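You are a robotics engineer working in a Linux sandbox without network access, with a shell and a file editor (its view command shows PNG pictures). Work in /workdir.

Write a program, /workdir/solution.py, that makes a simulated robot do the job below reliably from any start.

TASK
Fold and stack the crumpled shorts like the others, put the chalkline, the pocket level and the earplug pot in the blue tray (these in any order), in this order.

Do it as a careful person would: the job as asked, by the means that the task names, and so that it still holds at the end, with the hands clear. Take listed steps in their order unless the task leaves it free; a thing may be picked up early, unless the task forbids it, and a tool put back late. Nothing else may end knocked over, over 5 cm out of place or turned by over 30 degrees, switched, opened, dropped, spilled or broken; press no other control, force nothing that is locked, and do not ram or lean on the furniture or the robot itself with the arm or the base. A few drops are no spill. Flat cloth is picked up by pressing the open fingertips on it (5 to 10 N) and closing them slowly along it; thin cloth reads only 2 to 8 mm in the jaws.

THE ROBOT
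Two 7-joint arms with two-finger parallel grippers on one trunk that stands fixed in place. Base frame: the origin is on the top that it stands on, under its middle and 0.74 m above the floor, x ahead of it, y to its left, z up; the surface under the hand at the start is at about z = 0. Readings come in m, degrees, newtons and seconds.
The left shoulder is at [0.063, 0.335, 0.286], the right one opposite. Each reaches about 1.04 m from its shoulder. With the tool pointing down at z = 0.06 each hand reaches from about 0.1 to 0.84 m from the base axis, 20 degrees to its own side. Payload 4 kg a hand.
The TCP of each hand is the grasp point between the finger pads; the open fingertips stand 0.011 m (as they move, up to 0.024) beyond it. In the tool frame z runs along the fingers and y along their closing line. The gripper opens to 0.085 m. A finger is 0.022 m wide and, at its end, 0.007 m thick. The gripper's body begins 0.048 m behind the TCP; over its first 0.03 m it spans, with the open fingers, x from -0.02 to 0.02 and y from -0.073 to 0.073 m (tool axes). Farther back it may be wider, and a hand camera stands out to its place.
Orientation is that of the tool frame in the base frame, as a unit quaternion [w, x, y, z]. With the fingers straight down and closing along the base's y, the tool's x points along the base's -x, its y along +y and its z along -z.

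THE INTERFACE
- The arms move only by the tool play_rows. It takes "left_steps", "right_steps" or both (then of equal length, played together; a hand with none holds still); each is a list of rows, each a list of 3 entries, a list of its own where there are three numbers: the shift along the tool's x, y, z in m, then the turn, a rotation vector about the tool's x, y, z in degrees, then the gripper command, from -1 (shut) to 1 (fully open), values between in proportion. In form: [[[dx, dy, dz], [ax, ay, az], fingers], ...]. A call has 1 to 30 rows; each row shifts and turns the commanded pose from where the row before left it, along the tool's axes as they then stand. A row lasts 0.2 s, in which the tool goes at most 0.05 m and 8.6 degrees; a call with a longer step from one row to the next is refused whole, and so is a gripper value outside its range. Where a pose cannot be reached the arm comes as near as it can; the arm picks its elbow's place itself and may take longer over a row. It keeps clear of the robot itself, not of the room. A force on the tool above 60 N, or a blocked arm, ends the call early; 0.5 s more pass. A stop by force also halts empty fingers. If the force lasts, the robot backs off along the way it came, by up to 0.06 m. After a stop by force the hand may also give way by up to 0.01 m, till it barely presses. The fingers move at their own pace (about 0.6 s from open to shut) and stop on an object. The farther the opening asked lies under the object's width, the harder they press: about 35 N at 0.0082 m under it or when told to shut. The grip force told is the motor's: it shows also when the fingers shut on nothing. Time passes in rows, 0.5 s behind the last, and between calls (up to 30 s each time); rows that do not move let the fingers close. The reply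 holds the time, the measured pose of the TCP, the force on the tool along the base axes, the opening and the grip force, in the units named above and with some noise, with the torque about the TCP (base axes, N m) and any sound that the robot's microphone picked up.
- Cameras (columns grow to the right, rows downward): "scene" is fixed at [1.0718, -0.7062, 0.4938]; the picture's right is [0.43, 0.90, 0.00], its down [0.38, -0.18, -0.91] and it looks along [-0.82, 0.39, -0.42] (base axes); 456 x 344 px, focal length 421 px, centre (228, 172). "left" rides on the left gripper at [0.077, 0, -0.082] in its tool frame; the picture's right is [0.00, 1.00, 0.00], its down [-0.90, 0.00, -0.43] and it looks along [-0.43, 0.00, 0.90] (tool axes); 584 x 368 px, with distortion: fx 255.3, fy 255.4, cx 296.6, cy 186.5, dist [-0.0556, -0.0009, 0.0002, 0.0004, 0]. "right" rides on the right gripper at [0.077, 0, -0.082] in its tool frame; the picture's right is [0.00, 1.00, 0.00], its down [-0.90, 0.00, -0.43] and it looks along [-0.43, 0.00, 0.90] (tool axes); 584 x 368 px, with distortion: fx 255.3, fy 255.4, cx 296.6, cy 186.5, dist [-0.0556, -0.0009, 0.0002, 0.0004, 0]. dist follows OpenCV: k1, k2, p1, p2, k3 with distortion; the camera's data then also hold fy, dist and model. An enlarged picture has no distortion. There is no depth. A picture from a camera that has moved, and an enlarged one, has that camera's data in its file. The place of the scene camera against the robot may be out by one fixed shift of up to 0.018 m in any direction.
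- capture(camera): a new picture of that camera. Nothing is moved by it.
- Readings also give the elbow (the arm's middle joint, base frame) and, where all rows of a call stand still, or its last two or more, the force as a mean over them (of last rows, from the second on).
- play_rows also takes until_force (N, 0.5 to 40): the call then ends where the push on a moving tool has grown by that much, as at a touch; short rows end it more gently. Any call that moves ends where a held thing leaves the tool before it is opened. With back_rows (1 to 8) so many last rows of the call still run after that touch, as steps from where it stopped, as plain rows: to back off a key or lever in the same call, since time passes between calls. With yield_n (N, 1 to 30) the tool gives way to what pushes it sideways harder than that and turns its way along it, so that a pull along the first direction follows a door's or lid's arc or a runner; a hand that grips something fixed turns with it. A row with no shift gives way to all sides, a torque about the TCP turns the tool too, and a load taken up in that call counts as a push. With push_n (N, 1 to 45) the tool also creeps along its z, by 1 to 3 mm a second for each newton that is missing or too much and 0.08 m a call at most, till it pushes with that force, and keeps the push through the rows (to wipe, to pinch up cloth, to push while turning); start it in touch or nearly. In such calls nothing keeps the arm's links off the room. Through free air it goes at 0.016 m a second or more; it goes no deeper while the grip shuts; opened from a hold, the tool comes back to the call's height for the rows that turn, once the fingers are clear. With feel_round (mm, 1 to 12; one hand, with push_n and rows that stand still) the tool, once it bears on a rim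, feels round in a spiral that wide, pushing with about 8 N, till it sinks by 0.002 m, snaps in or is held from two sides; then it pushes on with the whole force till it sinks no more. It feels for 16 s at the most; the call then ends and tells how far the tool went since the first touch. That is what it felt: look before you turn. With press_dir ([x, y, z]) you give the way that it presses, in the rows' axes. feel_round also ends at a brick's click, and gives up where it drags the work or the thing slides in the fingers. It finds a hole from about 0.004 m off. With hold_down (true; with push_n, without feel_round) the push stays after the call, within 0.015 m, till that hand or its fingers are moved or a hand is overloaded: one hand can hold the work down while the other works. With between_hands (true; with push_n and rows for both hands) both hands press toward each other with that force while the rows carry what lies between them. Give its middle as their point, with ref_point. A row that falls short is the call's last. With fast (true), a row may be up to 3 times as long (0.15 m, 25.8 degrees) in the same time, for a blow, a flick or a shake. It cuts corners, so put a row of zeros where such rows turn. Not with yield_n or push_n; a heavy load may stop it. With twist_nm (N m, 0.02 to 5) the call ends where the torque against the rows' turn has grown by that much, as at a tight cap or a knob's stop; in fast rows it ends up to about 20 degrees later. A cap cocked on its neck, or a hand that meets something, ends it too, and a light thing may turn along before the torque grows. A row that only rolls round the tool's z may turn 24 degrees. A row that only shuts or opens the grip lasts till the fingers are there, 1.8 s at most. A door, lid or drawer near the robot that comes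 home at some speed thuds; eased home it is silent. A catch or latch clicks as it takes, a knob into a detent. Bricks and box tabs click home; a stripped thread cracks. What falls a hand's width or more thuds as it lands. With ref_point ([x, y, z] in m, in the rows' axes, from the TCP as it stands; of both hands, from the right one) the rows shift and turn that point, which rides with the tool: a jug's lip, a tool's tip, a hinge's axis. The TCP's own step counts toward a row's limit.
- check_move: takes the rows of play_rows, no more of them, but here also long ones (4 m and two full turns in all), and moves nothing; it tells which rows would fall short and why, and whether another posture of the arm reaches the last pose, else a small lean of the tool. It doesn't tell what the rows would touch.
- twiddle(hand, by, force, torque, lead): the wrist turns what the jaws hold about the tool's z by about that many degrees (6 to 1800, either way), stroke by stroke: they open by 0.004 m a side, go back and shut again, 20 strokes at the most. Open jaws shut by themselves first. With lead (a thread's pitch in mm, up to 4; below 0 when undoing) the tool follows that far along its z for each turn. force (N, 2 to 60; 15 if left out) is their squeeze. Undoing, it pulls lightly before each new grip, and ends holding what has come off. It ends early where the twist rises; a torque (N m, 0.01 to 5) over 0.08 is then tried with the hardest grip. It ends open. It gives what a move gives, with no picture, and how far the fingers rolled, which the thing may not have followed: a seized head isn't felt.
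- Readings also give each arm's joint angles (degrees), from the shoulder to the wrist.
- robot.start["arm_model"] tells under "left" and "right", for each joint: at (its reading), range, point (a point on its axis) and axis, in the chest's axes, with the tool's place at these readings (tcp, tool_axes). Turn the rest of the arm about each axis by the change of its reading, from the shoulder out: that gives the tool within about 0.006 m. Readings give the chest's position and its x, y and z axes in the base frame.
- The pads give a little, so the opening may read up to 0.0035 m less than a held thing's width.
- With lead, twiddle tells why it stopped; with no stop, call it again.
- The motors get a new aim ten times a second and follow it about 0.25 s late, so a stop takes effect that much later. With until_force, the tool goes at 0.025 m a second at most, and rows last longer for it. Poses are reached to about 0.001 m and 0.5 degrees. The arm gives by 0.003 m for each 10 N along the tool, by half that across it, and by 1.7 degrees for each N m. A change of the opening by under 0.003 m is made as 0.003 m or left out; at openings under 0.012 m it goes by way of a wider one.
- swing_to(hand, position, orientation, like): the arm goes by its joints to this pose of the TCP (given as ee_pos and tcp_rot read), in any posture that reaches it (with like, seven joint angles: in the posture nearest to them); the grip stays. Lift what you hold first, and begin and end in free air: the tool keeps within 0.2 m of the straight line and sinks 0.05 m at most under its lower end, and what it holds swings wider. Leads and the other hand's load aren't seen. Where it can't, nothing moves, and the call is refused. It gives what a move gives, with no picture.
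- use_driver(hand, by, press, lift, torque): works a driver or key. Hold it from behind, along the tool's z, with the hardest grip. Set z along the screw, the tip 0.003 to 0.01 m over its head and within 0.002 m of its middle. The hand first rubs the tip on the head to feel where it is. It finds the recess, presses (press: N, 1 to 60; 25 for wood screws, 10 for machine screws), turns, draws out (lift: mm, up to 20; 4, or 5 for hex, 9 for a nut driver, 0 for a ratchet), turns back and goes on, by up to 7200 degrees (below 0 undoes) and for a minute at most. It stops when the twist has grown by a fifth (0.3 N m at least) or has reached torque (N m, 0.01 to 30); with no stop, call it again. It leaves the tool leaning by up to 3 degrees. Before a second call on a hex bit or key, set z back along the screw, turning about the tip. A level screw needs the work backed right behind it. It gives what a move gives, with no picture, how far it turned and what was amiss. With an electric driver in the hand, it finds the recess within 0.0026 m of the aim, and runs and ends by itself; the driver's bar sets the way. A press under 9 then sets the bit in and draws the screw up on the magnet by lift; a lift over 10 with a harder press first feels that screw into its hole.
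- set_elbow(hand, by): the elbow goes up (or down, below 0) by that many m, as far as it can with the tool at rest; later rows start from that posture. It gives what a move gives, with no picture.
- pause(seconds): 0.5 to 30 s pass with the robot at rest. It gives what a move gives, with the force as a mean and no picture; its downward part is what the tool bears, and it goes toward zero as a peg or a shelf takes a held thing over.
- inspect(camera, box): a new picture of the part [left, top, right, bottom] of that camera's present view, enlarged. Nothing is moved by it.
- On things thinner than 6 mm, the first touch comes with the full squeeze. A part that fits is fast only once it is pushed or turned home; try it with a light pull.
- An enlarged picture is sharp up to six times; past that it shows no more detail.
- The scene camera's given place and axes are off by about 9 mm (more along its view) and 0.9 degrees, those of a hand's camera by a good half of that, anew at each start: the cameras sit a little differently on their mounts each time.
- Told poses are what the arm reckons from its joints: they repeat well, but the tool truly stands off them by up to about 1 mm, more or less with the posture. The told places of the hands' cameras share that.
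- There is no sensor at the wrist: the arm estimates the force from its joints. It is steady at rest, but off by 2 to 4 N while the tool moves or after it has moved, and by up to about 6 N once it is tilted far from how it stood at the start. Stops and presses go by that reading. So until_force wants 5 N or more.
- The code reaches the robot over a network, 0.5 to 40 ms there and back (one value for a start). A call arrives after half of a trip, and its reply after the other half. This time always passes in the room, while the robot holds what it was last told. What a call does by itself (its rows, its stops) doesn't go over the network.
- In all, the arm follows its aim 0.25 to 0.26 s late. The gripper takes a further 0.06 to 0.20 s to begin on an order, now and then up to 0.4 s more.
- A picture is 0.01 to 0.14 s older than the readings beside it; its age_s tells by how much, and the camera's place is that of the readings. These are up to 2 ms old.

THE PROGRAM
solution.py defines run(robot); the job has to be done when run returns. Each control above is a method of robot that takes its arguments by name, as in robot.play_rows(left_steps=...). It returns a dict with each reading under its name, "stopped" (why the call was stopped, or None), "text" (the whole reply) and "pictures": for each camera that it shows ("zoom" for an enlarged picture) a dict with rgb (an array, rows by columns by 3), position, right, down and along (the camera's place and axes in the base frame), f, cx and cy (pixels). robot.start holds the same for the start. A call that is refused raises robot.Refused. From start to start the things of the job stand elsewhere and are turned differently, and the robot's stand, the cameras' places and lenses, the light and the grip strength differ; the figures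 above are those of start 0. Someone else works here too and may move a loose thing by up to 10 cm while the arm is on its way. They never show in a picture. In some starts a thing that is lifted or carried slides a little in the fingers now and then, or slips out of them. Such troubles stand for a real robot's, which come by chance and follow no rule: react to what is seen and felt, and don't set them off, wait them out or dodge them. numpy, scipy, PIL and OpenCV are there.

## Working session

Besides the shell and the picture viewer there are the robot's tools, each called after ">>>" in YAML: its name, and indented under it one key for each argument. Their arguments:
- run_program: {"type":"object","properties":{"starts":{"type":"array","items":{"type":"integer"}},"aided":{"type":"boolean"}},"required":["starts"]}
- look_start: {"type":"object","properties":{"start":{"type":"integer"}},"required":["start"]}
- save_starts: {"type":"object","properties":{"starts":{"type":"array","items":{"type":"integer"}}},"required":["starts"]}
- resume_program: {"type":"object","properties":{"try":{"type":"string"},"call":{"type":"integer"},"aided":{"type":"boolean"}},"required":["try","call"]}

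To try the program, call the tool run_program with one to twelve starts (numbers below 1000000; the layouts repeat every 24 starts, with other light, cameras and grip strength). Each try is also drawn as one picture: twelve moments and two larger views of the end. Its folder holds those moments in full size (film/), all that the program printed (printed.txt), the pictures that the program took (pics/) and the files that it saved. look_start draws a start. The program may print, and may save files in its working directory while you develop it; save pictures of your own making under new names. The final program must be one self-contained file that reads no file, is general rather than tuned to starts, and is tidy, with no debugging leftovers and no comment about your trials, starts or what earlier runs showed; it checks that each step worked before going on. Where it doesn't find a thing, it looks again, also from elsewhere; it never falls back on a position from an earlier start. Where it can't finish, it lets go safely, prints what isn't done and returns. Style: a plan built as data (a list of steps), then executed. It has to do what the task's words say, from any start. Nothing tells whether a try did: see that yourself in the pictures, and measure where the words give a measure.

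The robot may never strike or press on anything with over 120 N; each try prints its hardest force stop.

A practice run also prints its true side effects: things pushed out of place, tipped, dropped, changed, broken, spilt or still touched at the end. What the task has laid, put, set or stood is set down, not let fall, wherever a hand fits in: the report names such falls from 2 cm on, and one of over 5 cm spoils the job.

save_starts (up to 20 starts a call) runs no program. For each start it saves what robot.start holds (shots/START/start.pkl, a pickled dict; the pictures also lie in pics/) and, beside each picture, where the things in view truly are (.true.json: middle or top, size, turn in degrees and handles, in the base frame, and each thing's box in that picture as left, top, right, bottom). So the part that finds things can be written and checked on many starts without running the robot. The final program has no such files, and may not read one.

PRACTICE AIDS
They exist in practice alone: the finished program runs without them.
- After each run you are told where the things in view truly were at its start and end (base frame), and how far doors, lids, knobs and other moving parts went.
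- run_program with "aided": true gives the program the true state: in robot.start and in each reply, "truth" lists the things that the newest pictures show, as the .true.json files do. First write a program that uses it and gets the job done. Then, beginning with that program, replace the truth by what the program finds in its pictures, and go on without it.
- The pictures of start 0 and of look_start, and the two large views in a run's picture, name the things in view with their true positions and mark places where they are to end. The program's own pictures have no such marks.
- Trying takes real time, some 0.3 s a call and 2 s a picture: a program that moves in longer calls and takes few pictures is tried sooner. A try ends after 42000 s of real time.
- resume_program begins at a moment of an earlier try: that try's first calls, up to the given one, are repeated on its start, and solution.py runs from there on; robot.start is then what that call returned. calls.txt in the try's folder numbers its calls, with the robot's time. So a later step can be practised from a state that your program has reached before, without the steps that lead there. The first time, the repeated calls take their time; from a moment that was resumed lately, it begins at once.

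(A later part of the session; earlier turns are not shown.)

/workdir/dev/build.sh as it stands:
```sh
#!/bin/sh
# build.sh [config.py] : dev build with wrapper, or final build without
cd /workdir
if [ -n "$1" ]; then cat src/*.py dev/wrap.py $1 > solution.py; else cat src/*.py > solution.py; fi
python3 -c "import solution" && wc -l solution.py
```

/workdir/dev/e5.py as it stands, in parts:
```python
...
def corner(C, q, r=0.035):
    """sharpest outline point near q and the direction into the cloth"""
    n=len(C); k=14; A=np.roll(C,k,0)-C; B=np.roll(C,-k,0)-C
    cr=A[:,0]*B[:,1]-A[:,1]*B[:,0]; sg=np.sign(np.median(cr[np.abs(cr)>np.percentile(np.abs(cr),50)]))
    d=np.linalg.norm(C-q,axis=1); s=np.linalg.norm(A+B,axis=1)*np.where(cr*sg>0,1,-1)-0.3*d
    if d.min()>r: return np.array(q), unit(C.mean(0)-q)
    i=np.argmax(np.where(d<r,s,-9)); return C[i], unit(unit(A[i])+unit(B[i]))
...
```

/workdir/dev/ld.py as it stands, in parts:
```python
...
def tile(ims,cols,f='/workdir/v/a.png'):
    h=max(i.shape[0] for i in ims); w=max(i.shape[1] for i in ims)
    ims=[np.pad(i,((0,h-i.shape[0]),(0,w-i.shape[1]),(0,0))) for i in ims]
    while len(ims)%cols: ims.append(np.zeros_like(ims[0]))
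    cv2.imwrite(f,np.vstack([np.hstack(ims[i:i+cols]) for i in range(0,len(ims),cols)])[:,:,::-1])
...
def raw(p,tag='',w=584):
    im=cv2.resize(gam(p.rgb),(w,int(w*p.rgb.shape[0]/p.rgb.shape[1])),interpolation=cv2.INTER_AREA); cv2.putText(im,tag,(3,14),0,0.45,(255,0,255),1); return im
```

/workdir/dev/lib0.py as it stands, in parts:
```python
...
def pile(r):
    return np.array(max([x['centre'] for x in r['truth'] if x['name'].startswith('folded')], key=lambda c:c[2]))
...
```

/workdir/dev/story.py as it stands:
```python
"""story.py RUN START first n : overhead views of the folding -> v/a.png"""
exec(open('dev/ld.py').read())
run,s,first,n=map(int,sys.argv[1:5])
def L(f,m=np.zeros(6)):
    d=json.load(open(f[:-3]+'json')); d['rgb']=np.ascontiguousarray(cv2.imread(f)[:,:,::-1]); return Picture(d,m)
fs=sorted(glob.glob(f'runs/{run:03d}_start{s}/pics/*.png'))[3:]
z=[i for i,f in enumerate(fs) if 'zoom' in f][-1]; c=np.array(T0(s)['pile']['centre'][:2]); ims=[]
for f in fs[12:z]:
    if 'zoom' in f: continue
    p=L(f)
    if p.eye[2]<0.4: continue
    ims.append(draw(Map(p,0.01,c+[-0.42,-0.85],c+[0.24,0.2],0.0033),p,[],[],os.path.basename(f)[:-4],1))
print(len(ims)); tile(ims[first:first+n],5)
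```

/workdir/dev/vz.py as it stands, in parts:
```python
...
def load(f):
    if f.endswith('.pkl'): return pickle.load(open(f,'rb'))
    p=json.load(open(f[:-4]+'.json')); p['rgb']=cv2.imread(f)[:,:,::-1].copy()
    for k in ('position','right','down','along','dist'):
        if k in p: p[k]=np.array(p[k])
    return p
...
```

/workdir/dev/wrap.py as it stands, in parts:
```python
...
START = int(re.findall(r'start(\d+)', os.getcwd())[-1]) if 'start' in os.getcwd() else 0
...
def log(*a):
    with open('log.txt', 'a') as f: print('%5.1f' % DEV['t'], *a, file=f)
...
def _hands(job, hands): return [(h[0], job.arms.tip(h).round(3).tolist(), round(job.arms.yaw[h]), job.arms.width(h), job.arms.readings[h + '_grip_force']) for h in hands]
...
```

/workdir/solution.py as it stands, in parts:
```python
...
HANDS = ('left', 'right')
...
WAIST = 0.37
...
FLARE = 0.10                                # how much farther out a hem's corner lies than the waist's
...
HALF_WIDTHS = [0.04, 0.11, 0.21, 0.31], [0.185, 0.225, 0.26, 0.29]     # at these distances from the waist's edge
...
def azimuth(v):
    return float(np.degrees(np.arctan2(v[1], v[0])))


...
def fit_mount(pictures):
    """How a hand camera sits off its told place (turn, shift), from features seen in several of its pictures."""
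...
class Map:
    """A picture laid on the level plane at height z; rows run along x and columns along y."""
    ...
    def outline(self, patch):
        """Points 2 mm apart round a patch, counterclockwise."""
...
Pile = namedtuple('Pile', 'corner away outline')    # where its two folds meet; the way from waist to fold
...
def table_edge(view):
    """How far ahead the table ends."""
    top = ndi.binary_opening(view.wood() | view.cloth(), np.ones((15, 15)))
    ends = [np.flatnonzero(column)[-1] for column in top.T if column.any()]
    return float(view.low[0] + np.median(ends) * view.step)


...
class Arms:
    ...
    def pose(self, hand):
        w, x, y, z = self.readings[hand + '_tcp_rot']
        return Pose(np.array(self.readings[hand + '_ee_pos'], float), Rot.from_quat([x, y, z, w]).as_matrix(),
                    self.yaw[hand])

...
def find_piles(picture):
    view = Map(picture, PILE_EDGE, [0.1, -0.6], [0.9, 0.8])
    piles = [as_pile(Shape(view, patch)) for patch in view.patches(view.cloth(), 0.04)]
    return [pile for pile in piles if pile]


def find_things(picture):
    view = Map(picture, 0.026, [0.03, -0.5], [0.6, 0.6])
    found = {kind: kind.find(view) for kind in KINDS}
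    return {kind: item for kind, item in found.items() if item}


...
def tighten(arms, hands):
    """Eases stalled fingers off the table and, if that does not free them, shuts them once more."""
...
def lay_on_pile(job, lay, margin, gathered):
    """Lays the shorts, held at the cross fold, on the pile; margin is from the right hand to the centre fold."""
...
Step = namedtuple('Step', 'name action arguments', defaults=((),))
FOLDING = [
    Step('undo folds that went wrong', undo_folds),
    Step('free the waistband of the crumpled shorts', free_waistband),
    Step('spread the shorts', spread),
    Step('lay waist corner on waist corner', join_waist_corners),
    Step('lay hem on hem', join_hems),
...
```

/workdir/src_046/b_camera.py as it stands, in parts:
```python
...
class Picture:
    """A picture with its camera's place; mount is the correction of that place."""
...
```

View /workdir/v/c.png

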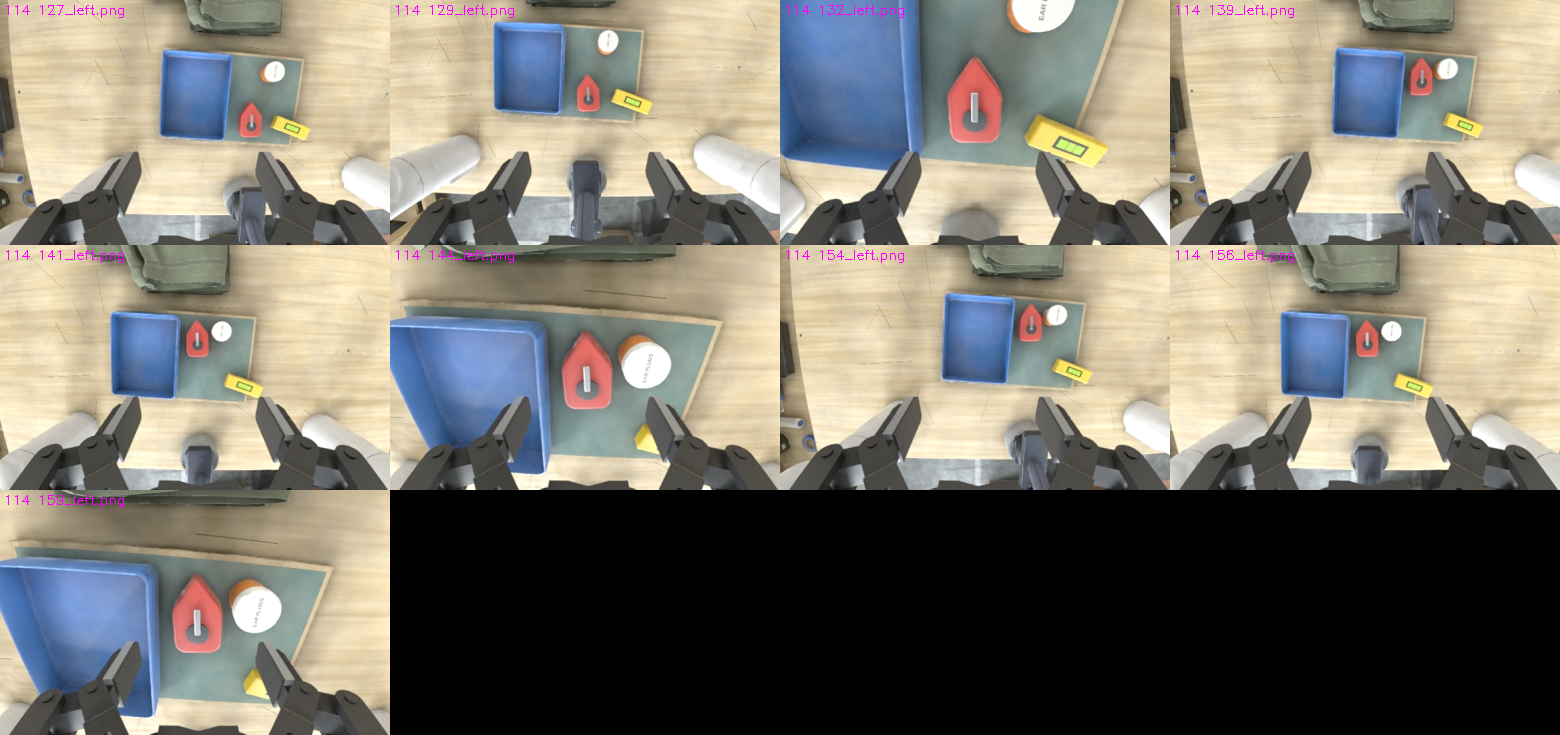

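View /workdir/v/a.png

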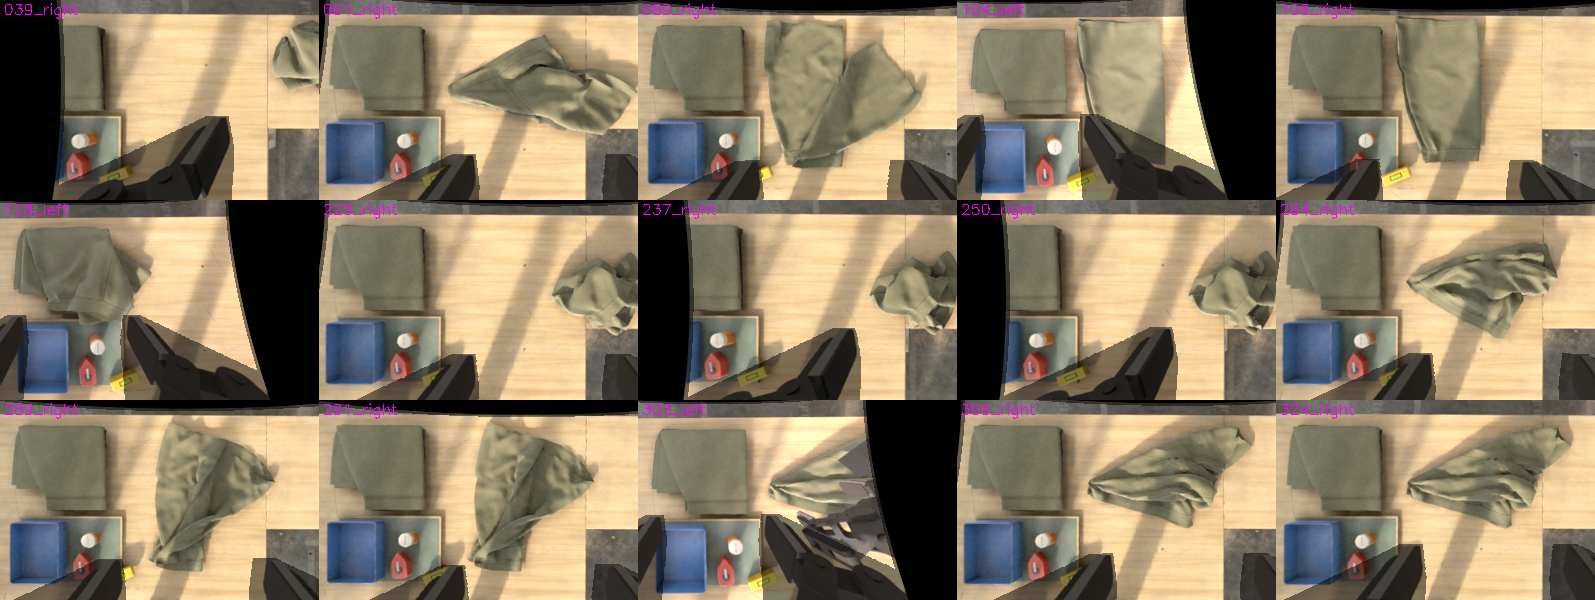

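```bash
cd /workdir; for s in 108 109 110 111 112 113 114 115 116 117 118; do echo "== $s"; awk 'BEGIN{p=0}{d=$2-p;p=$2; printf "%s ", ($4=="play_rows"? sprintf("%.1f",d) : substr($4,1,2) ($4=="swing_to"?$1:""))}' runs/046_start$s/calls.txt | sed 's/.*sw35 //' | cut -c1-$([ $s = 111 ] && echo 1300 || echo 330); echo; done; python3 dev/story.py 046 111 0 30; ls runs/046_start107/film
```

```text
== 108
ca 1.4 0.9 2.9 6.5 4.7 1.6 1.6 1.3 sw45 ca in sw48 sw49 sw50 ca ca 1.8 0.9 2.6 3.9 2.0 6.0 2.3 1.6 1.5 sw62 3.1 1.5 1.3 1.5 1.5 sw68 ca sw70 ca 1.3 0.9 2.5 3.7 1.6 1.1 1.5 1.5 sw80 sw81 ca sw83 sw84 ca sw86 sw87 1.3 0.9 3.3 4.5 3.4 2.3 2.0 2.3 sw96 sw97 ca in sw100 ca sw102 ca sw104 ca sw106 sw107 1.1 ca 1.3 0.7 3.1 0.7 1.1 1.2 

== 109
ca 1.4 0.9 2.5 6.5 4.5 1.5 2.3 2.0 sw45 ca in sw48 sw49 sw50 ca ca 1.3 0.9 2.5 3.2 1.8 6.1 1.5 1.5 1.3 sw62 2.9 1.5 1.1 1.5 1.6 sw68 ca sw70 ca 1.3 0.9 2.5 3.7 1.5 1.1 1.6 1.3 sw80 sw81 ca sw83 sw84 ca sw86 sw87 1.4 1.0 3.3 4.6 3.3 2.3 1.3 1.3 sw96 sw97 ca in sw100 ca sw102 ca sw104 sw105 1.0 ca 1.1 0.7 3.0 0.7 1.6 0.9 1.5 2.8 0

== 110
ca 1.4 1.0 2.5 6.6 5.9 2.3 2.3 2.3 sw45 ca in sw48 sw49 sw50 ca ca 1.4 1.0 2.3 3.2 1.9 6.3 2.0 1.5 1.4 sw62 2.9 1.6 1.1 1.6 1.3 sw68 ca sw70 ca 1.6 0.9 2.4 3.9 1.5 1.2 1.7 1.3 sw80 sw81 ca sw83 sw84 ca sw86 sw87 1.3 1.0 3.5 4.8 3.4 2.8 1.6 1.7 sw96 sw97 ca in sw100 ca sw102 ca sw104 ca sw106 sw107 1.0 ca 1.2 0.8 2.9 0.8 1.8 1.0 

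== 111
ca 1.3 0.9 2.9 6.5 4.5 1.5 2.3 2.0 sw45 ca in sw48 ca 1.8 0.9 2.5 7.3 2.1 2.0 1.5 1.3 sw58 ca in sw61 ca 1.4 0.9 2.3 6.7 2.7 1.3 1.5 1.3 sw71 ca in sw74 sw75 sw76 ca ca 1.4 0.9 2.7 3.5 1.3 6.0 2.0 1.7 1.3 0.9 1.5 1.5 1.3 0.9 sw93 sw94 ca sw96 ca in sw99 ca 1.7 0.9 2.5 6.7 5.5 2.2 2.3 2.0 sw109 ca in sw112 ca 1.5 0.9 2.5 6.6 2.9 1.5 1.5 1.9 sw122 ca in sw125 ca 1.5 0.9 2.3 6.7 2.7 1.5 1.6 1.3 sw135 ca in sw138 ca 1.3 0.9 2.5 7.3 2.1 2.0 1.5 1.3 sw148 ca in sw151 ca 1.3 0.9 2.5 7.3 2.5 2.0 1.7 1.3 sw161 ca in sw164 ca 1.3 0.9 2.3 6.7 2.7 1.3 2.3 2.2 sw174 ca in sw177 ca 1.3 0.9 2.1 7.3 3.3 2.0 2.3 2.0 sw187 ca in sw190 ca 1.3 0.9 2.1 6.5 3.7 2.6 2.2 1.5 sw200 ca in sw203 ca 1.3 0.9 2.1 7.3 1.9 2.2 2.3 2.1 sw213 ca in sw216 ca 1.3 1.1 6.5 0.7 1.3 1.7 6.7 2.7 1.5 2.2 2.3 sw229 ca in sw232 ca sw234 ca in sw237 ca 1.3 0.9 2.3 6.5 2.8 2.9 1.7 1.3 sw247 ca in sw250 ca 1.5 0.9 2.1 7.3 2.7 3.0 1.5 1.5 sw260 ca in sw263 ca 1.8 0.9 2.3 6.7 2.9 1.5 1.6 1.3 sw273 ca in sw276 sw277 sw278 ca ca sw281 sw282 ca in sw285 sw286 sw287 ca ca sw290 sw291 ca in sw294 sw295 sw296 ca ca 2.7 1.6 2.3 2.8 2.4 6.2 1.5 1.5 1.5 0.9 1.5 1.5 1.5 0.9 sw313 sw314 ca sw316 ca in sw319 ca 1.3 0.9 2.1 1.5 1.7 1.3 0.9 sw328 ca sw330 ca in sw333 ca 1.5 0.9 2.5 7.2 1.5 2.3 2.2 2.1 sw343 ca in sw346 sw347 sw348 ca ca 1.9 

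== 112
ca 1.4 0.9 2.5 6.7 4.7 1.5 1.6 1.4 sw45 ca in sw48 sw49 sw50 ca ca 1.3 0.9 2.5 3.2 2.0 6.3 1.5 1.7 1.7 sw62 2.9 1.5 1.1 1.5 1.5 sw68 ca sw70 ca 1.4 0.9 2.3 3.7 1.5 1.5 1.7 1.3 sw80 sw81 ca sw83 sw84 ca sw86 sw87 1.5 0.9 3.5 4.7 3.4 2.9 1.3 1.5 sw96 sw97 ca in sw100 ca sw102 ca sw104 ca sw106 sw107 0.9 ca 1.3 0.7 3.0 0.7 1.5 0.9 

== 113
ca 1.4 0.9 2.7 6.6 4.5 1.5 1.5 1.3 sw45 ca in sw48 sw49 sw50 ca ca 1.3 1.0 6.5 0.7 1.1 5.8 3.1 1.8 6.1 1.5 1.5 1.4 sw65 2.9 1.5 1.1 1.6 1.3 sw71 ca sw73 ca 1.4 0.9 2.5 3.9 1.5 1.3 1.9 1.3 sw83 sw84 ca sw86 sw87 ca sw89 sw90 1.3 0.9 3.5 4.5 3.3 2.3 1.4 1.3 sw99 sw100 ca in sw103 ca sw105 ca sw107 sw108 1.0 ca 1.3 0.8 2.9 0.7 1.1 

== 114
ca 1.5 1.0 2.7 6.6 4.7 1.5 1.6 1.3 sw45 ca in sw48 sw49 sw50 ca ca 1.4 1.0 2.5 3.1 2.0 6.2 1.5 2.3 2.3 sw62 2.9 1.5 1.2 1.5 1.4 sw68 ca sw70 ca 1.4 0.9 2.6 3.7 1.6 1.1 1.8 1.6 sw80 sw81 ca sw83 sw84 ca sw86 sw87 1.5 0.9 3.4 4.6 3.4 2.3 2.1 2.3 sw96 sw97 ca in sw100 ca sw102 ca sw104 1.0 ca 1.2 1.1 0.9 1.0 sw111 ca sw113 ca sw115

== 115
ca 1.8 1.0 2.9 6.6 4.6 1.5 1.7 1.3 sw45 ca in sw48 sw49 sw50 ca ca 1.3 0.9 2.8 3.1 1.8 6.0 2.0 2.3 2.2 sw62 3.0 1.5 1.1 1.7 1.3 sw68 ca sw70 ca 1.4 0.9 2.5 3.9 1.3 1.1 1.8 1.5 sw80 sw81 ca sw83 sw84 ca sw86 sw87 1.3 0.9 6.5 0.7 1.5 5.7 4.5 3.3 2.6 1.4 1.5 sw99 sw100 ca in sw103 ca sw105 ca sw107 sw108 1.1 ca 1.4 0.8 3.0 0.7 1.1 

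== 116
ca 1.4 0.9 2.7 6.6 4.5 1.5 1.7 1.3 sw45 ca in sw48 sw49 sw50 ca ca 1.5 1.1 6.5 0.7 1.1 5.7 3.2 2.0 6.0 1.5 1.7 1.3 sw65 2.9 1.5 1.2 1.5 1.3 sw71 ca sw73 ca 1.3 1.0 3.1 3.7 1.3 1.1 1.7 1.3 sw83 sw84 ca sw86 sw87 ca sw89 ca sw91 sw92 1.4 1.1 3.3 4.4 3.3 2.3 2.1 1.3 sw101 sw102 ca in sw105 ca sw107 ca sw109 sw110 0.9 ca 1.3 0.7 3.2

== 117
ca 1.4 0.9 2.7 7.3 3.9 2.3 1.5 1.3 sw45 ca in sw48 sw49 sw50 ca ca 1.3 0.9 3.2 3.1 1.9 6.0 1.3 2.3 2.2 sw62 3.6 1.5 1.3 2.5 1.3 sw68 ca sw70 ca 1.4 0.9 2.5 3.8 1.5 1.1 2.3 1.5 sw80 sw81 ca sw83 sw84 ca sw86 sw87 1.4 1.0 6.5 4.7 3.3 2.7 2.0 2.1 sw96 sw97 ca in sw100 ca sw102 ca sw104 sw105 1.0 ca 1.3 0.7 3.2 0.7 1.9 0.9 1.5 2.7 0

== 118
ca 1.6 1.0 2.7 6.7 4.2 1.5 1.7 1.3 sw45 ca in sw48 sw49 sw50 ca ca 1.5 0.9 2.5 3.9 1.9 6.8 2.0 1.6 1.7 sw62 3.1 1.5 1.4 2.0 1.4 sw68 ca sw70 ca 1.3 1.0 2.5 3.7 1.5 1.3 1.6 1.3 sw80 sw81 ca sw83 sw84 ca sw86 sw87 1.3 0.9 3.3 4.7 3.4 2.0 1.4 1.3 sw96 sw97 ca in sw100 ca sw102 sw103 ca sw105 sw106 1.0 ca 1.1 0.8 3.2 0.8 1.1 0.9 1.5

43
00_0s.png
01_37s.png
02_74s.png
03_102s.png
04_141s.png
05_180s.png
06_240s.png
07_298s.png
08_369s.png
09_458s.png
10_573s.png
11_679s.png
```

View /workdir/v/a.png

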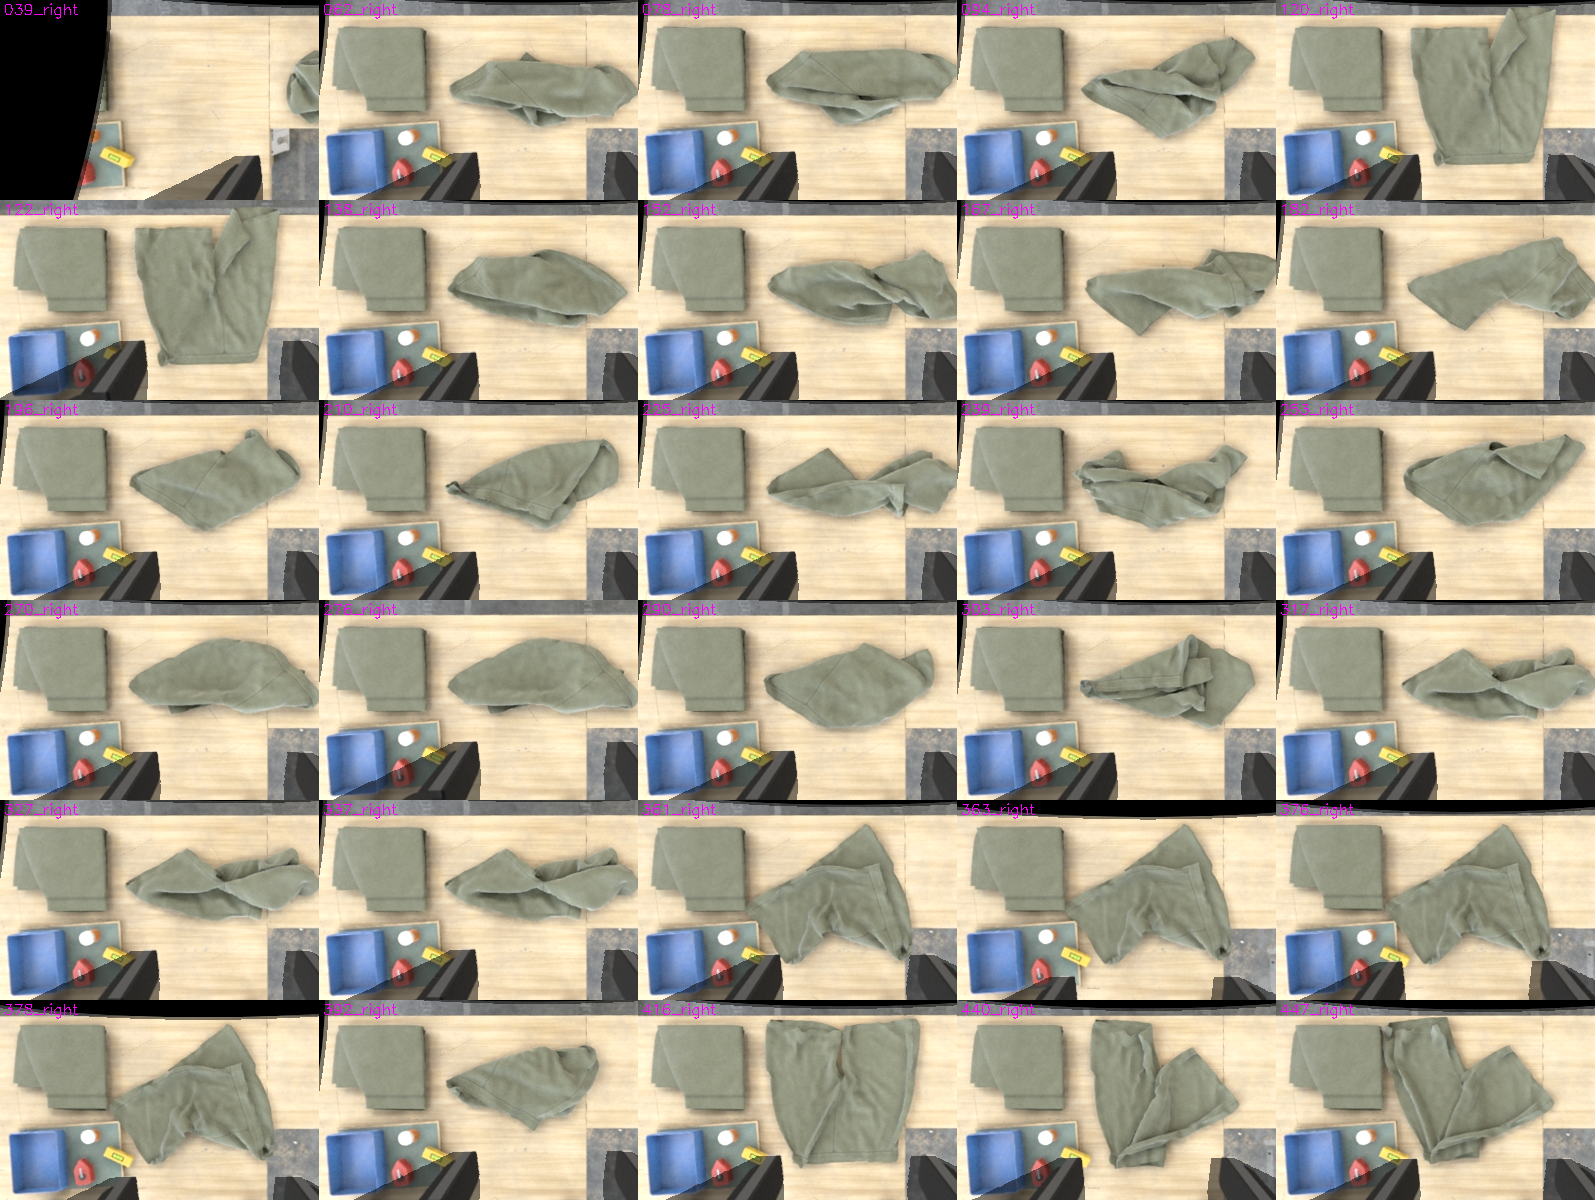

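```bash
cd /workdir && ls runs/046_start111/pics/*.png | xargs -n1 basename | sed -n 14,26p | tr '\n' ' '; python3 - <<'EOF'
exec(open('dev/ld.py').read())
def L(f,m=np.zeros(6)):
    d=json.load(open(f[:-3]+'json')); d['rgb']=np.ascontiguousarray(cv2.imread(f)[:,:,::-1]); return Picture(d,m)
ims=[]
for run,s in ((46,111),(38,87)):
    fs=sorted(glob.glob(f'runs/{run:03d}_start{s}/pics/*.png'))[3:]
    for f in fs[14:19]:
        if 'zoom' in f and len(ims)%4==0: continue
        ims.append(raw(L(f),f'{s} '+os.path.basename(f),400))
    ims=ims[:len(ims)//4*4]
for f in ('128_left','129_zoom','108_right'):
    ims.append(raw(L(f'runs/046_start107/pics/{f}.png'),'107 '+f,400)[:300])
ims.append(cv2.resize(cv2.imread('runs/046_start107/film/07_298s.png')[:,:,::-1],(400,300)))
tile([i[:330] for i in ims],4)
EOF
```

```text
032_left.png 035_left.png 039_right.png 040_zoom.png 042_right.png 045_right.png 048_right.png 062_right.png 063_zoom.png 065_right.png 078_right.png 079_zoom.png 081_right.png 
```

View /workdir/v/a.png

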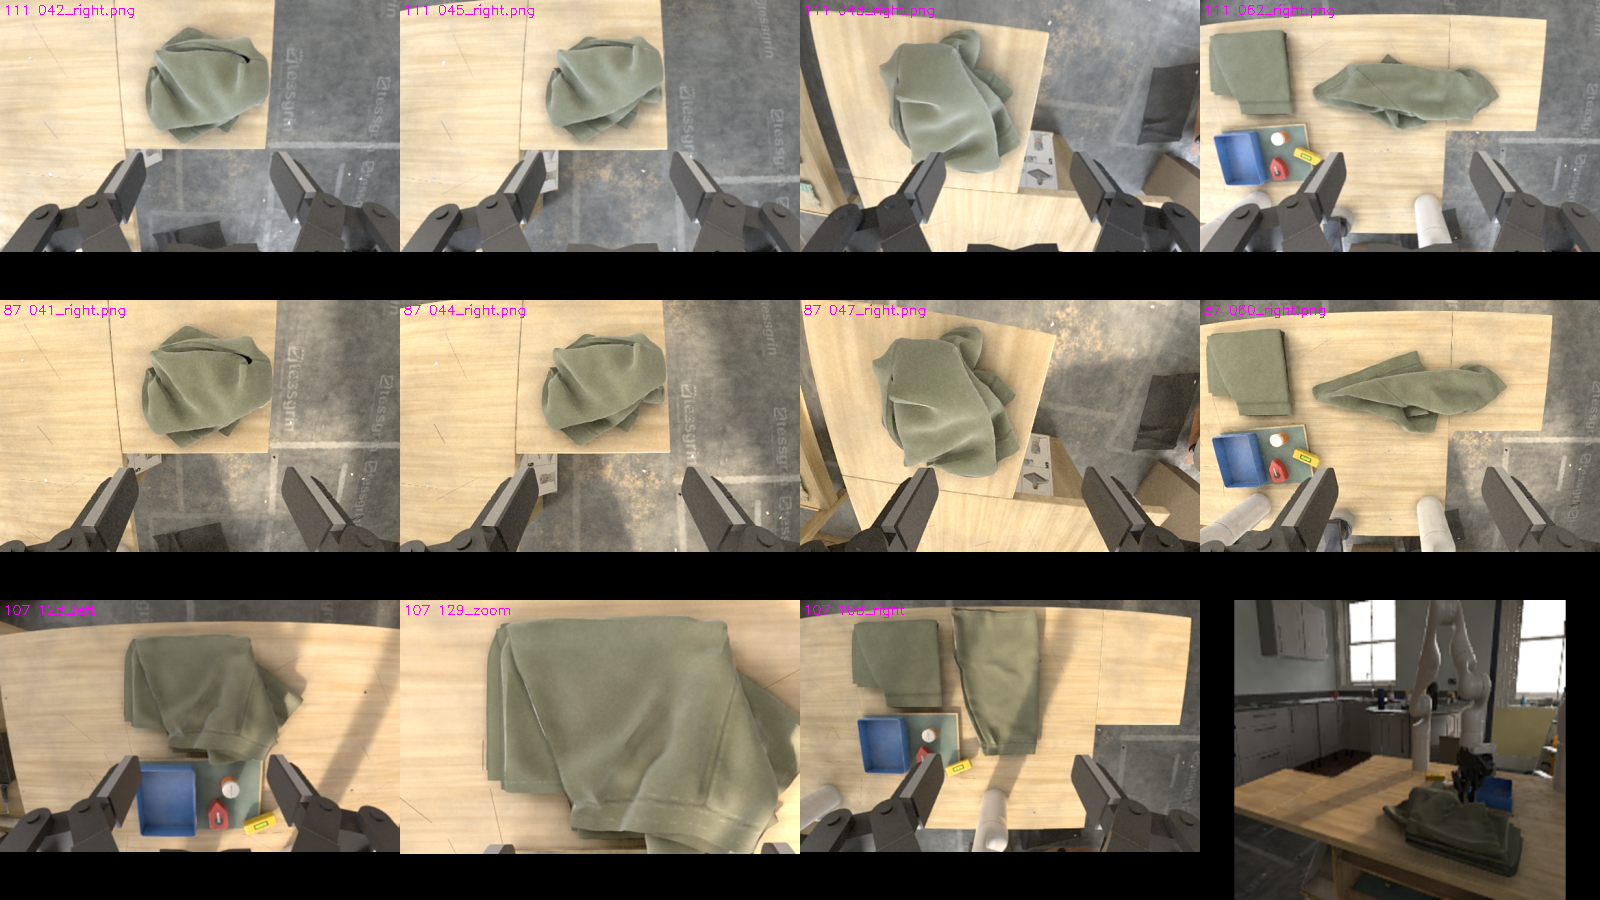

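```bash
cd /workdir && cat > dev/state.py <<'EOF'
"""state.py RUN START pilepic : job state for resumes -> dev/sSTART.pkl"""
exec(open('dev/ld.py').read())
run,s,n=map(int,sys.argv[1:4])
def L(f,m=np.zeros(6)):
    d=json.load(open(f[:-3]+'json')); d['rgb']=np.ascontiguousarray(cv2.imread(f)[:,:,::-1]); return Picture(d,m)
fs=sorted(glob.glob(f'runs/{run:03d}_start{s}/pics/*.png'))[3:]
mount={h:fit_mount([L(f) for f in fs if h in f][:5]) for h in HANDS}
left=[f for f in fs if 'left' in f]
pic=L(glob.glob(f'runs/{run:03d}_start{s}/pics/{n:03d}_left.png')[0],mount['left']); pile=find_piles(pic)[0]
edge=table_edge(Map(L(left[5],mount['left']),0.0,pile.corner-0.2,pile.corner+0.25))
items=find_things(L(left[6],mount['left'])); lane=pile.corner[1]-WAIST/2-FLARE-0.052
for x,y in (i.outline.T for i in items.values()): lane=min(lane,float(np.min(y-np.interp(x-edge+0.49,*HALF_WIDTHS)-0.015)))
pickle.dump(dict(mount=mount,pile=tuple(pile),edge=edge,lane=lane),open(f'dev/s{s}.pkl','wb')); print(pile.corner,pile.away,edge,lane,mount)
EOF
python3 dev/state.py 46 107 104; python3 dev/state.py 46 114 104
cat > dev/c9.py <<'EOF'
def configure():
    import json
    g = globals(); S = pickle.load(open(f'/workdir/dev/s{START}.pkl', 'rb')); V = json.load(open('/workdir/dev/var.json'))
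    def setup(job):
        arms = job.arms
        arms.mount = S['mount']; job.pile = Pile(*S['pile']); job.edge = S['edge']; job.lane = S['lane']
        for h in HANDS: arms.yaw[h] = azimuth(arms.pose(h).axes[:, 0]); arms.opening[h] = 0.0
        def say(w): log(w, _hands(job, HANDS), [arms.readings[h + '_ft_force'] for h in HANDS])
        say('at start')
        play = arms.play
        def logged(*a, **k):
            r = play(*a, **k); say('  play'); return r
        arms.play = logged
        if V.get('tighten'): tighten(arms, HANDS)
        lay_on_pile(job, V.get('lay', 0), 0.02, 0)
    g['PLAN'] = [Step('setup', setup), FOLDING[-1]]; g['FRESH_STARTS'] = 0; g['TRIES'] = 1
EOF
echo '{}' > dev/var.json; dev/build.sh dev/c9.py
```

```text
[ 0.701 -0.453] [1.    0.017] 0.7326049586713006 -0.7899437864516597 {'left': array([ 0.015, -0.001, -0.01 ,  0.   ,  0.006,  0.007]), 'right': array([-0.003,  0.006, -0.005, -0.005,  0.005,  0.003])}
[ 0.683 -0.062] [ 1.    -0.012] 0.735418365925204 -0.39899998553197263 {'left': array([ 0.   , -0.002,  0.016, -0.001,  0.002, -0.01 ]), 'right': array([-0.002, -0.003,  0.003,  0.002,  0.   , -0.009])}
1466 solution.py
```

>>> resume_program:
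  try: "046_start107"
  call: 90

```text
start 107: the program ran to its end; ended at 250 s after 8 calls; force stops 0; side effects: none; picture: runs/047_start107/film.png
truly, at the start (base frame, m): green work shorts middle [0.581, -0.848, 0.033], its own corners (two of the hem, then the upper outer ends) [[0.63, -0.866, 0.001], [0.647, -0.749, 0.001], [0.543, -0.716, 0.003], [0.489, -0.858, 0.003]], the middle of its top edge [0.579, -0.769, 0.001], 18% lying open; chalkline middle [0.236, -0.09, 0.023], turned 6.0 degrees; blue tray top [0.28, 0.045, 0.013], turned 0.0 degrees; pocket level middle [0.201, -0.208, 0.019], turned 112.0 degrees; earplug pot middle [0.319, -0.12, 0.029], turned -178.0 degrees; folded green shorts middle [0.544, -0.007, 0.024], turned 91.0 degrees; folded green shorts middle [0.563, 0.008, 0.008], turned 89.0 degrees; blue tray middle [0.28, 0.045, 0.029], turned 0.0 degrees; pocket job board middle [0.28, -0.04, 0.005], turned 0.0 degrees
truly, at the end (base frame, m): green work shorts middle [0.558, -0.383, 0.019], its own corners (two of the hem, then the upper outer ends) [[0.544, -0.461, 0.001], [0.53, -0.207, 0.006], [0.453, -0.263, 0.008], [0.483, -0.524, 0.006]], the middle of its top edge [0.435, -0.42, 0.042], 33% lying open; chalkline middle [0.236, -0.09, 0.023], turned 6.0 degrees; blue tray top [0.28, 0.045, 0.013], turned 0.0 degrees; pocket level middle [0.201, -0.208, 0.019], turned 112.0 degrees; earplug pot middle [0.319, -0.12, 0.029], turned -178.0 degrees; folded green shorts middle [0.544, -0.007, 0.024], turned 91.0 degrees; folded green shorts middle [0.563, 0.008, 0.008], turned 89.0 degrees
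Stopped: the left camera cannot get over [ 0.55 -0.37]. Not done: see that they lie like the others.
```

```bash
cd /workdir; cut -c1-260 runs/047_start107/log.txt
```

```text
  0.0 == setup #0
  0.0 at start [('l', [0.509, -0.251, 0.006], -91, 0.0115, 28.3), ('r', [0.508, -0.463, 0.006], -90, 0.0067, 9.3)] [[0.6, -2.4, 7.0], [-0.5, -0.6, 7.8]]
235.6   play [('l', [0.411, -0.227, 0.336], -90, 0.0113, 27.0), ('r', [0.42, -0.439, 0.338], -89, 0.0053, 3.6)] [[2.2, -1.9, 0.4], [0.6, 0.7, -2.1]]
235.6 carried [('l', [0.411, -0.227, 0.336], -90, 0.0113, 27.0), ('r', [0.42, -0.439, 0.338], -89, 0.0053, 3.6)] [[62.6, 44.6, 18.7], [-24.2, 9.1, -8.2]]
239.3   play [('l', [0.675, -0.223, 0.049], -90, 0.0113, 26.8), ('r', [0.685, -0.432, 0.048], -89, 0.0053, 4.0)] [[-1.1, -0.9, -0.4], [-0.1, -0.1, -0.8]]
239.3 carried [('l', [0.675, -0.223, 0.049], -90, 0.0113, 26.8), ('r', [0.685, -0.432, 0.048], -89, 0.0053, 4.0)] [[45.2, 70.9, 14.7], [-12.6, 56.6, -7.3]]
240.8   play [('l', [0.675, -0.222, 0.05], -90, 0.0353, 0.0), ('r', [0.685, -0.433, 0.049], -89, 0.0353, 0.0)] [[-1.3, -0.7, -0.3], [0.3, 0.7, 0.1]]
242.2   play [('l', [0.663, -0.212, 0.2], -90, 0.0353, 0.0), ('r', [0.684, -0.432, 0.201], -89, 0.0353, 0.0)] [[0.5, -0.9, -0.8], [0.8, 0.5, -0.4]]
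243.5   play [('l', [0.66, -0.209, 0.211], -90, 0.0852, 0.1), ('r', [0.685, -0.433, 0.213], -89, 0.0852, 0.1)] [[-0.5, -1.6, -0.2], [0.6, 0.0, 0.4]]
243.5 == see that they lie like the others #7
249.9 measure_stack raised the left camera cannot get over [ 0.55 -0.37]
249.9 !! Trouble the left camera cannot get over [ 0.55 -0.37]
249.9 end, real 217 s
```

```bash
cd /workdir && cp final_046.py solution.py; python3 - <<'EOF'
import glob,re
pat=re.compile(r"\('([lr])', \[[^\]]*\], -?\d+, ([\d.e-]+), ([\d.]+)\)")
rows=[]
for f in sorted(glob.glob('runs/0[1-4]*/log.txt')):
    if int(f[5:8])<14: continue
    step=''; cur=None
    for l in open(f):
        if ' == ' in l: step=l[9:40].strip()
        if ' took ' in l and ('across' in step or 'setup' in step):
            d={m[1]:(float(m[2]),float(m[3])) for m in pat.finditer(l)}
            if len(d)==2: cur=[f[5:-8],d['l'],d['r'],re.findall(r'\(0\.\d+, -?\d+\)',l)[-1]]; rows.append(cur)
        elif ' carried ' in l and cur and len(cur)==4:
            d={m[1]:(float(m[2]),float(m[3])) for m in pat.finditer(l)}; cur.append(d.get('l'))
        elif 'faults' in l and cur: cur.append(l.split()[2:]); cur=None
for r in sorted(rows,key=lambda r:r[1]): print(*r)
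EOF
```

```text
Traceback (most recent call last):
  File "<stdin>", line 11, in <module>
IndexError: list index out of range
```

```bash
cd /workdir && python3 - <<'EOF'
import glob,re
pat=re.compile(r"\('([lr])', \[[^\]]*\], -?\d+, ([\d.e-]+), ([\d.]+)\)")
rows=[]
for f in sorted(glob.glob('runs/0[1-4]*/log.txt')):
    if int(f[5:8])<13: continue
    step=''; cur=None
    for l in open(f):
        if ' == ' in l: step=l[9:40].strip()
        if ' took ' in l and ('across' in step or 'setup' in step or 'stack' in step or int(f[5:8])in range(20,29)):
            d={m[1]:(float(m[2]),float(m[3])) for m in pat.finditer(l)}
            if len(d)==2: cur=[f[5:-8],d['l'],d['r'],re.findall(r'\(0\.\d+, -?\d+\)',l)[-1:]]; rows.append(cur)
        elif ' carried ' in l and cur and len(cur)==4:
            d={m[1]:(float(m[2]),float(m[3])) for m in pat.finditer(l)}; cur.append(d.get('l'))
        elif 'faults' in l and cur: cur.append(l.split()[2:]); cur=None
for r in sorted(rows,key=lambda r:r[1]): print(*r)
EOF
```

```text
013_start1 (0.0037, 34.8) (0.0065, 10.3) []
013_start5 (0.005, 6.1) (0.0072, 11.6) [] (0.0029, 26.4)
017_start11 (0.0063, 20.5) (0.0101, 26.6) ['(0.07, -91)'] (0.0061, 19.1) ['0.017', '0.130']
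015_start12 (0.0065, 21.9) (0.0076, 21.4) ['(0.05, -1)'] (0.0065, 20.9)
017_start2 (0.0065, 22.1) (0.0116, 33.4) ['(0.07, -89)'] (0.0065, 21.8) ['0.011', '0.138']
015_start8 (0.0067, 15.2) (0.0041, 10.5) ['(0.05, -3)'] (0.0067, 14.4)
016_start38 (0.0067, 17.8) (0.0073, 23.4) ['(0.05, -4)'] (0.006, 15.6) ['0.010', '0.114']
016_start44 (0.0067, 27.8) (0.0064, 29.6) ['(0.05, 1)'] (0.0067, 26.8) ['0.011', '0.139']
017_start23 (0.0067, 37.4) (0.0067, 18.1) ['(0.07, -92)'] (0.006, 34.9) ['0.014', '0.140']
014_start5 (0.0072, 21.2) (0.0068, 19.8) [] (0.0068, 20.1)
013_start2 (0.0072, 23.3) (0.0029, 5.8) [] (0.0065, 21.7)
016_start46 (0.0072, 34.3) (0.0084, 39.6) ['(0.05, -1)'] (0.0067, 32.6) ['0.014', '0.134']
016_start41 (0.0075, 6.2) (0.0073, 18.4) ['(0.05, 3)'] (0.0075, 6.3) ['0.007', '0.150']
013_start13 (0.0075, 22.0) (0.0083, 19.1) [] (0.0052, 15.8)
017_start13 (0.0075, 23.7) (0.0104, 23.1) ['(0.07, -91)'] (0.0068, 21.5) ['0.049', '0.141']
016_start42 (0.0076, 10.0) (0.0055, 27.8) ['(0.05, -1)'] (0.0068, 7.0) ['0.011', '0.141']
015_start19 (0.0076, 17.5) (0.006, 16.8) ['(0.05, -5)'] (0.0067, 15.5)
017_start7 (0.0076, 26.3) (0.0076, 15.4) ['(0.07, -86)'] (0.0073, 25.5) ['0.009', '0.147']
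017_start7 (0.0076, 30.1) (0.0124, 30.0) ['(0.07, -86)'] (0.0059, 25.7) ['0.009', '0.150']
015_start1 (0.0077, 16.3) (0.0084, 15.5) ['(0.05, -3)'] (0.0071, 15.3)
016_start30 (0.0077, 16.8) (0.0077, 17.4) ['(0.05, -2)'] (0.0071, 16.0) ['0.011', '0.144']
015_start9 (0.0077, 18.4) (0.0096, 25.8) ['(0.05, -3)'] (0.007, 17.2)
036_start80 (0.0077, 23.6) (0.0068, 34.5) ['(0.085, -88)'] (0.0068, 21.8) ['0.018', '0.167']
013_start19 (0.0079, 15.8) (0.0096, 22.9) [] (0.0076, 15.0)
013_start8 (0.0079, 28.9) (0.006, 13.7) [] (0.0065, 22.5)
016_start40 (0.0079, 40.9) (0.0059, 17.8) ['(0.05, -2)'] (0.0077, 39.8) ['0.008', '0.151']
037_start80 (0.008, 25.3) (0.0071, 30.0) ['(0.085, -89)'] (0.0068, 22.2) ['0.008', '0.151']
017_start18 (0.008, 33.2) (0.0043, 39.7) ['(0.07, -90)'] (0.0064, 25.8) ['0.007', '0.144']
016_start27 (0.0081, 17.3) (0.0084, 17.4) ['(0.05, -3)'] (0.0075, 16.9) ['0.013', '0.137']
016_start45 (0.0084, 16.9) (0.0103, 19.0) ['(0.05, 1)'] (0.0073, 15.3) ['0.011', '0.134']
016_start24 (0.0087, 29.4) (0.0091, 37.7) ['(0.05, 3)'] (0.0076, 24.3) ['0.007', '0.146']
015_start0 (0.0089, 11.2) (0.0089, 32.3) ['(0.05, -2)'] (0.0076, 7.3)
016_start28 (0.0092, 19.8) (0.0101, 19.4) ['(0.05, 0)'] (0.0079, 17.8) ['0.012', '0.154']
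022_start60 (0.0092, 31.7) (0.0087, 33.1) ['(0.07, -90)'] (0.008, 27.7)
013_start1 (0.0093, 33.7) (0.004, 35.1) [] (0.0081, 30.3)
013_start16 (0.0095, 22.0) (0.0043, 4.3) [] (0.0059, 13.8)
015_start7 (0.0097, 30.9) (0.0097, 29.6) ['(0.05, -2)'] (0.0092, 29.1)
026_start60 (0.0097, 32.4) (0.0069, 13.0) ['(0.07, -90)'] (0.0087, 29.4)
023_start60 (0.0097, 33.2) (0.0069, 15.3) ['(0.07, -90)'] (0.0085, 29.8)
017_start9 (0.0099, 22.6) (0.009, 19.6) ['(0.07, -88)'] (0.0083, 18.5)
015_start5 (0.0101, 25.9) (0.0072, 8.6) ['(0.05, -5)'] (0.0083, 21.3)
013_start12 (0.0101, 41.4) (0.0097, 44.0) [] (0.0036, 43.6)
032_start60 (0.0103, 30.2) (0.0071, 26.2) ['(0.07, -88)'] (0.0103, 29.1) ['0.014', '0.168']
027_start60 (0.0103, 31.4) (0.0064, 17.6) ['(0.07, -90)'] (0.008, 32.4)
017_start15 (0.0104, 27.3) (0.0068, 18.0) ['(0.07, -92)'] (0.0068, 18.0) ['0.009', '0.119']
013_start3 (0.0105, 24.5) (0.0084, 27.6) [] (0.0093, 21.2)
021_start60 (0.0108, 31.0) (0.0085, 32.1) ['(0.07, 90)'] (0.0092, 26.8)
013_start21 (0.0108, 42.2) (0.0058, 32.0) [] (0.0101, 38.6)
025_start60 (0.0113, 33.1) (0.0064, 23.0) ['(0.07, -90)'] (0.0097, 29.0)
024_start60 (0.0113, 33.2) (0.0069, 12.2) ['(0.085, -90)'] (0.0103, 31.8)
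015_start10 (0.0128, 23.2) (0.0085, 24.0) ['(0.05, -2)'] (0.0124, 22.4)
```

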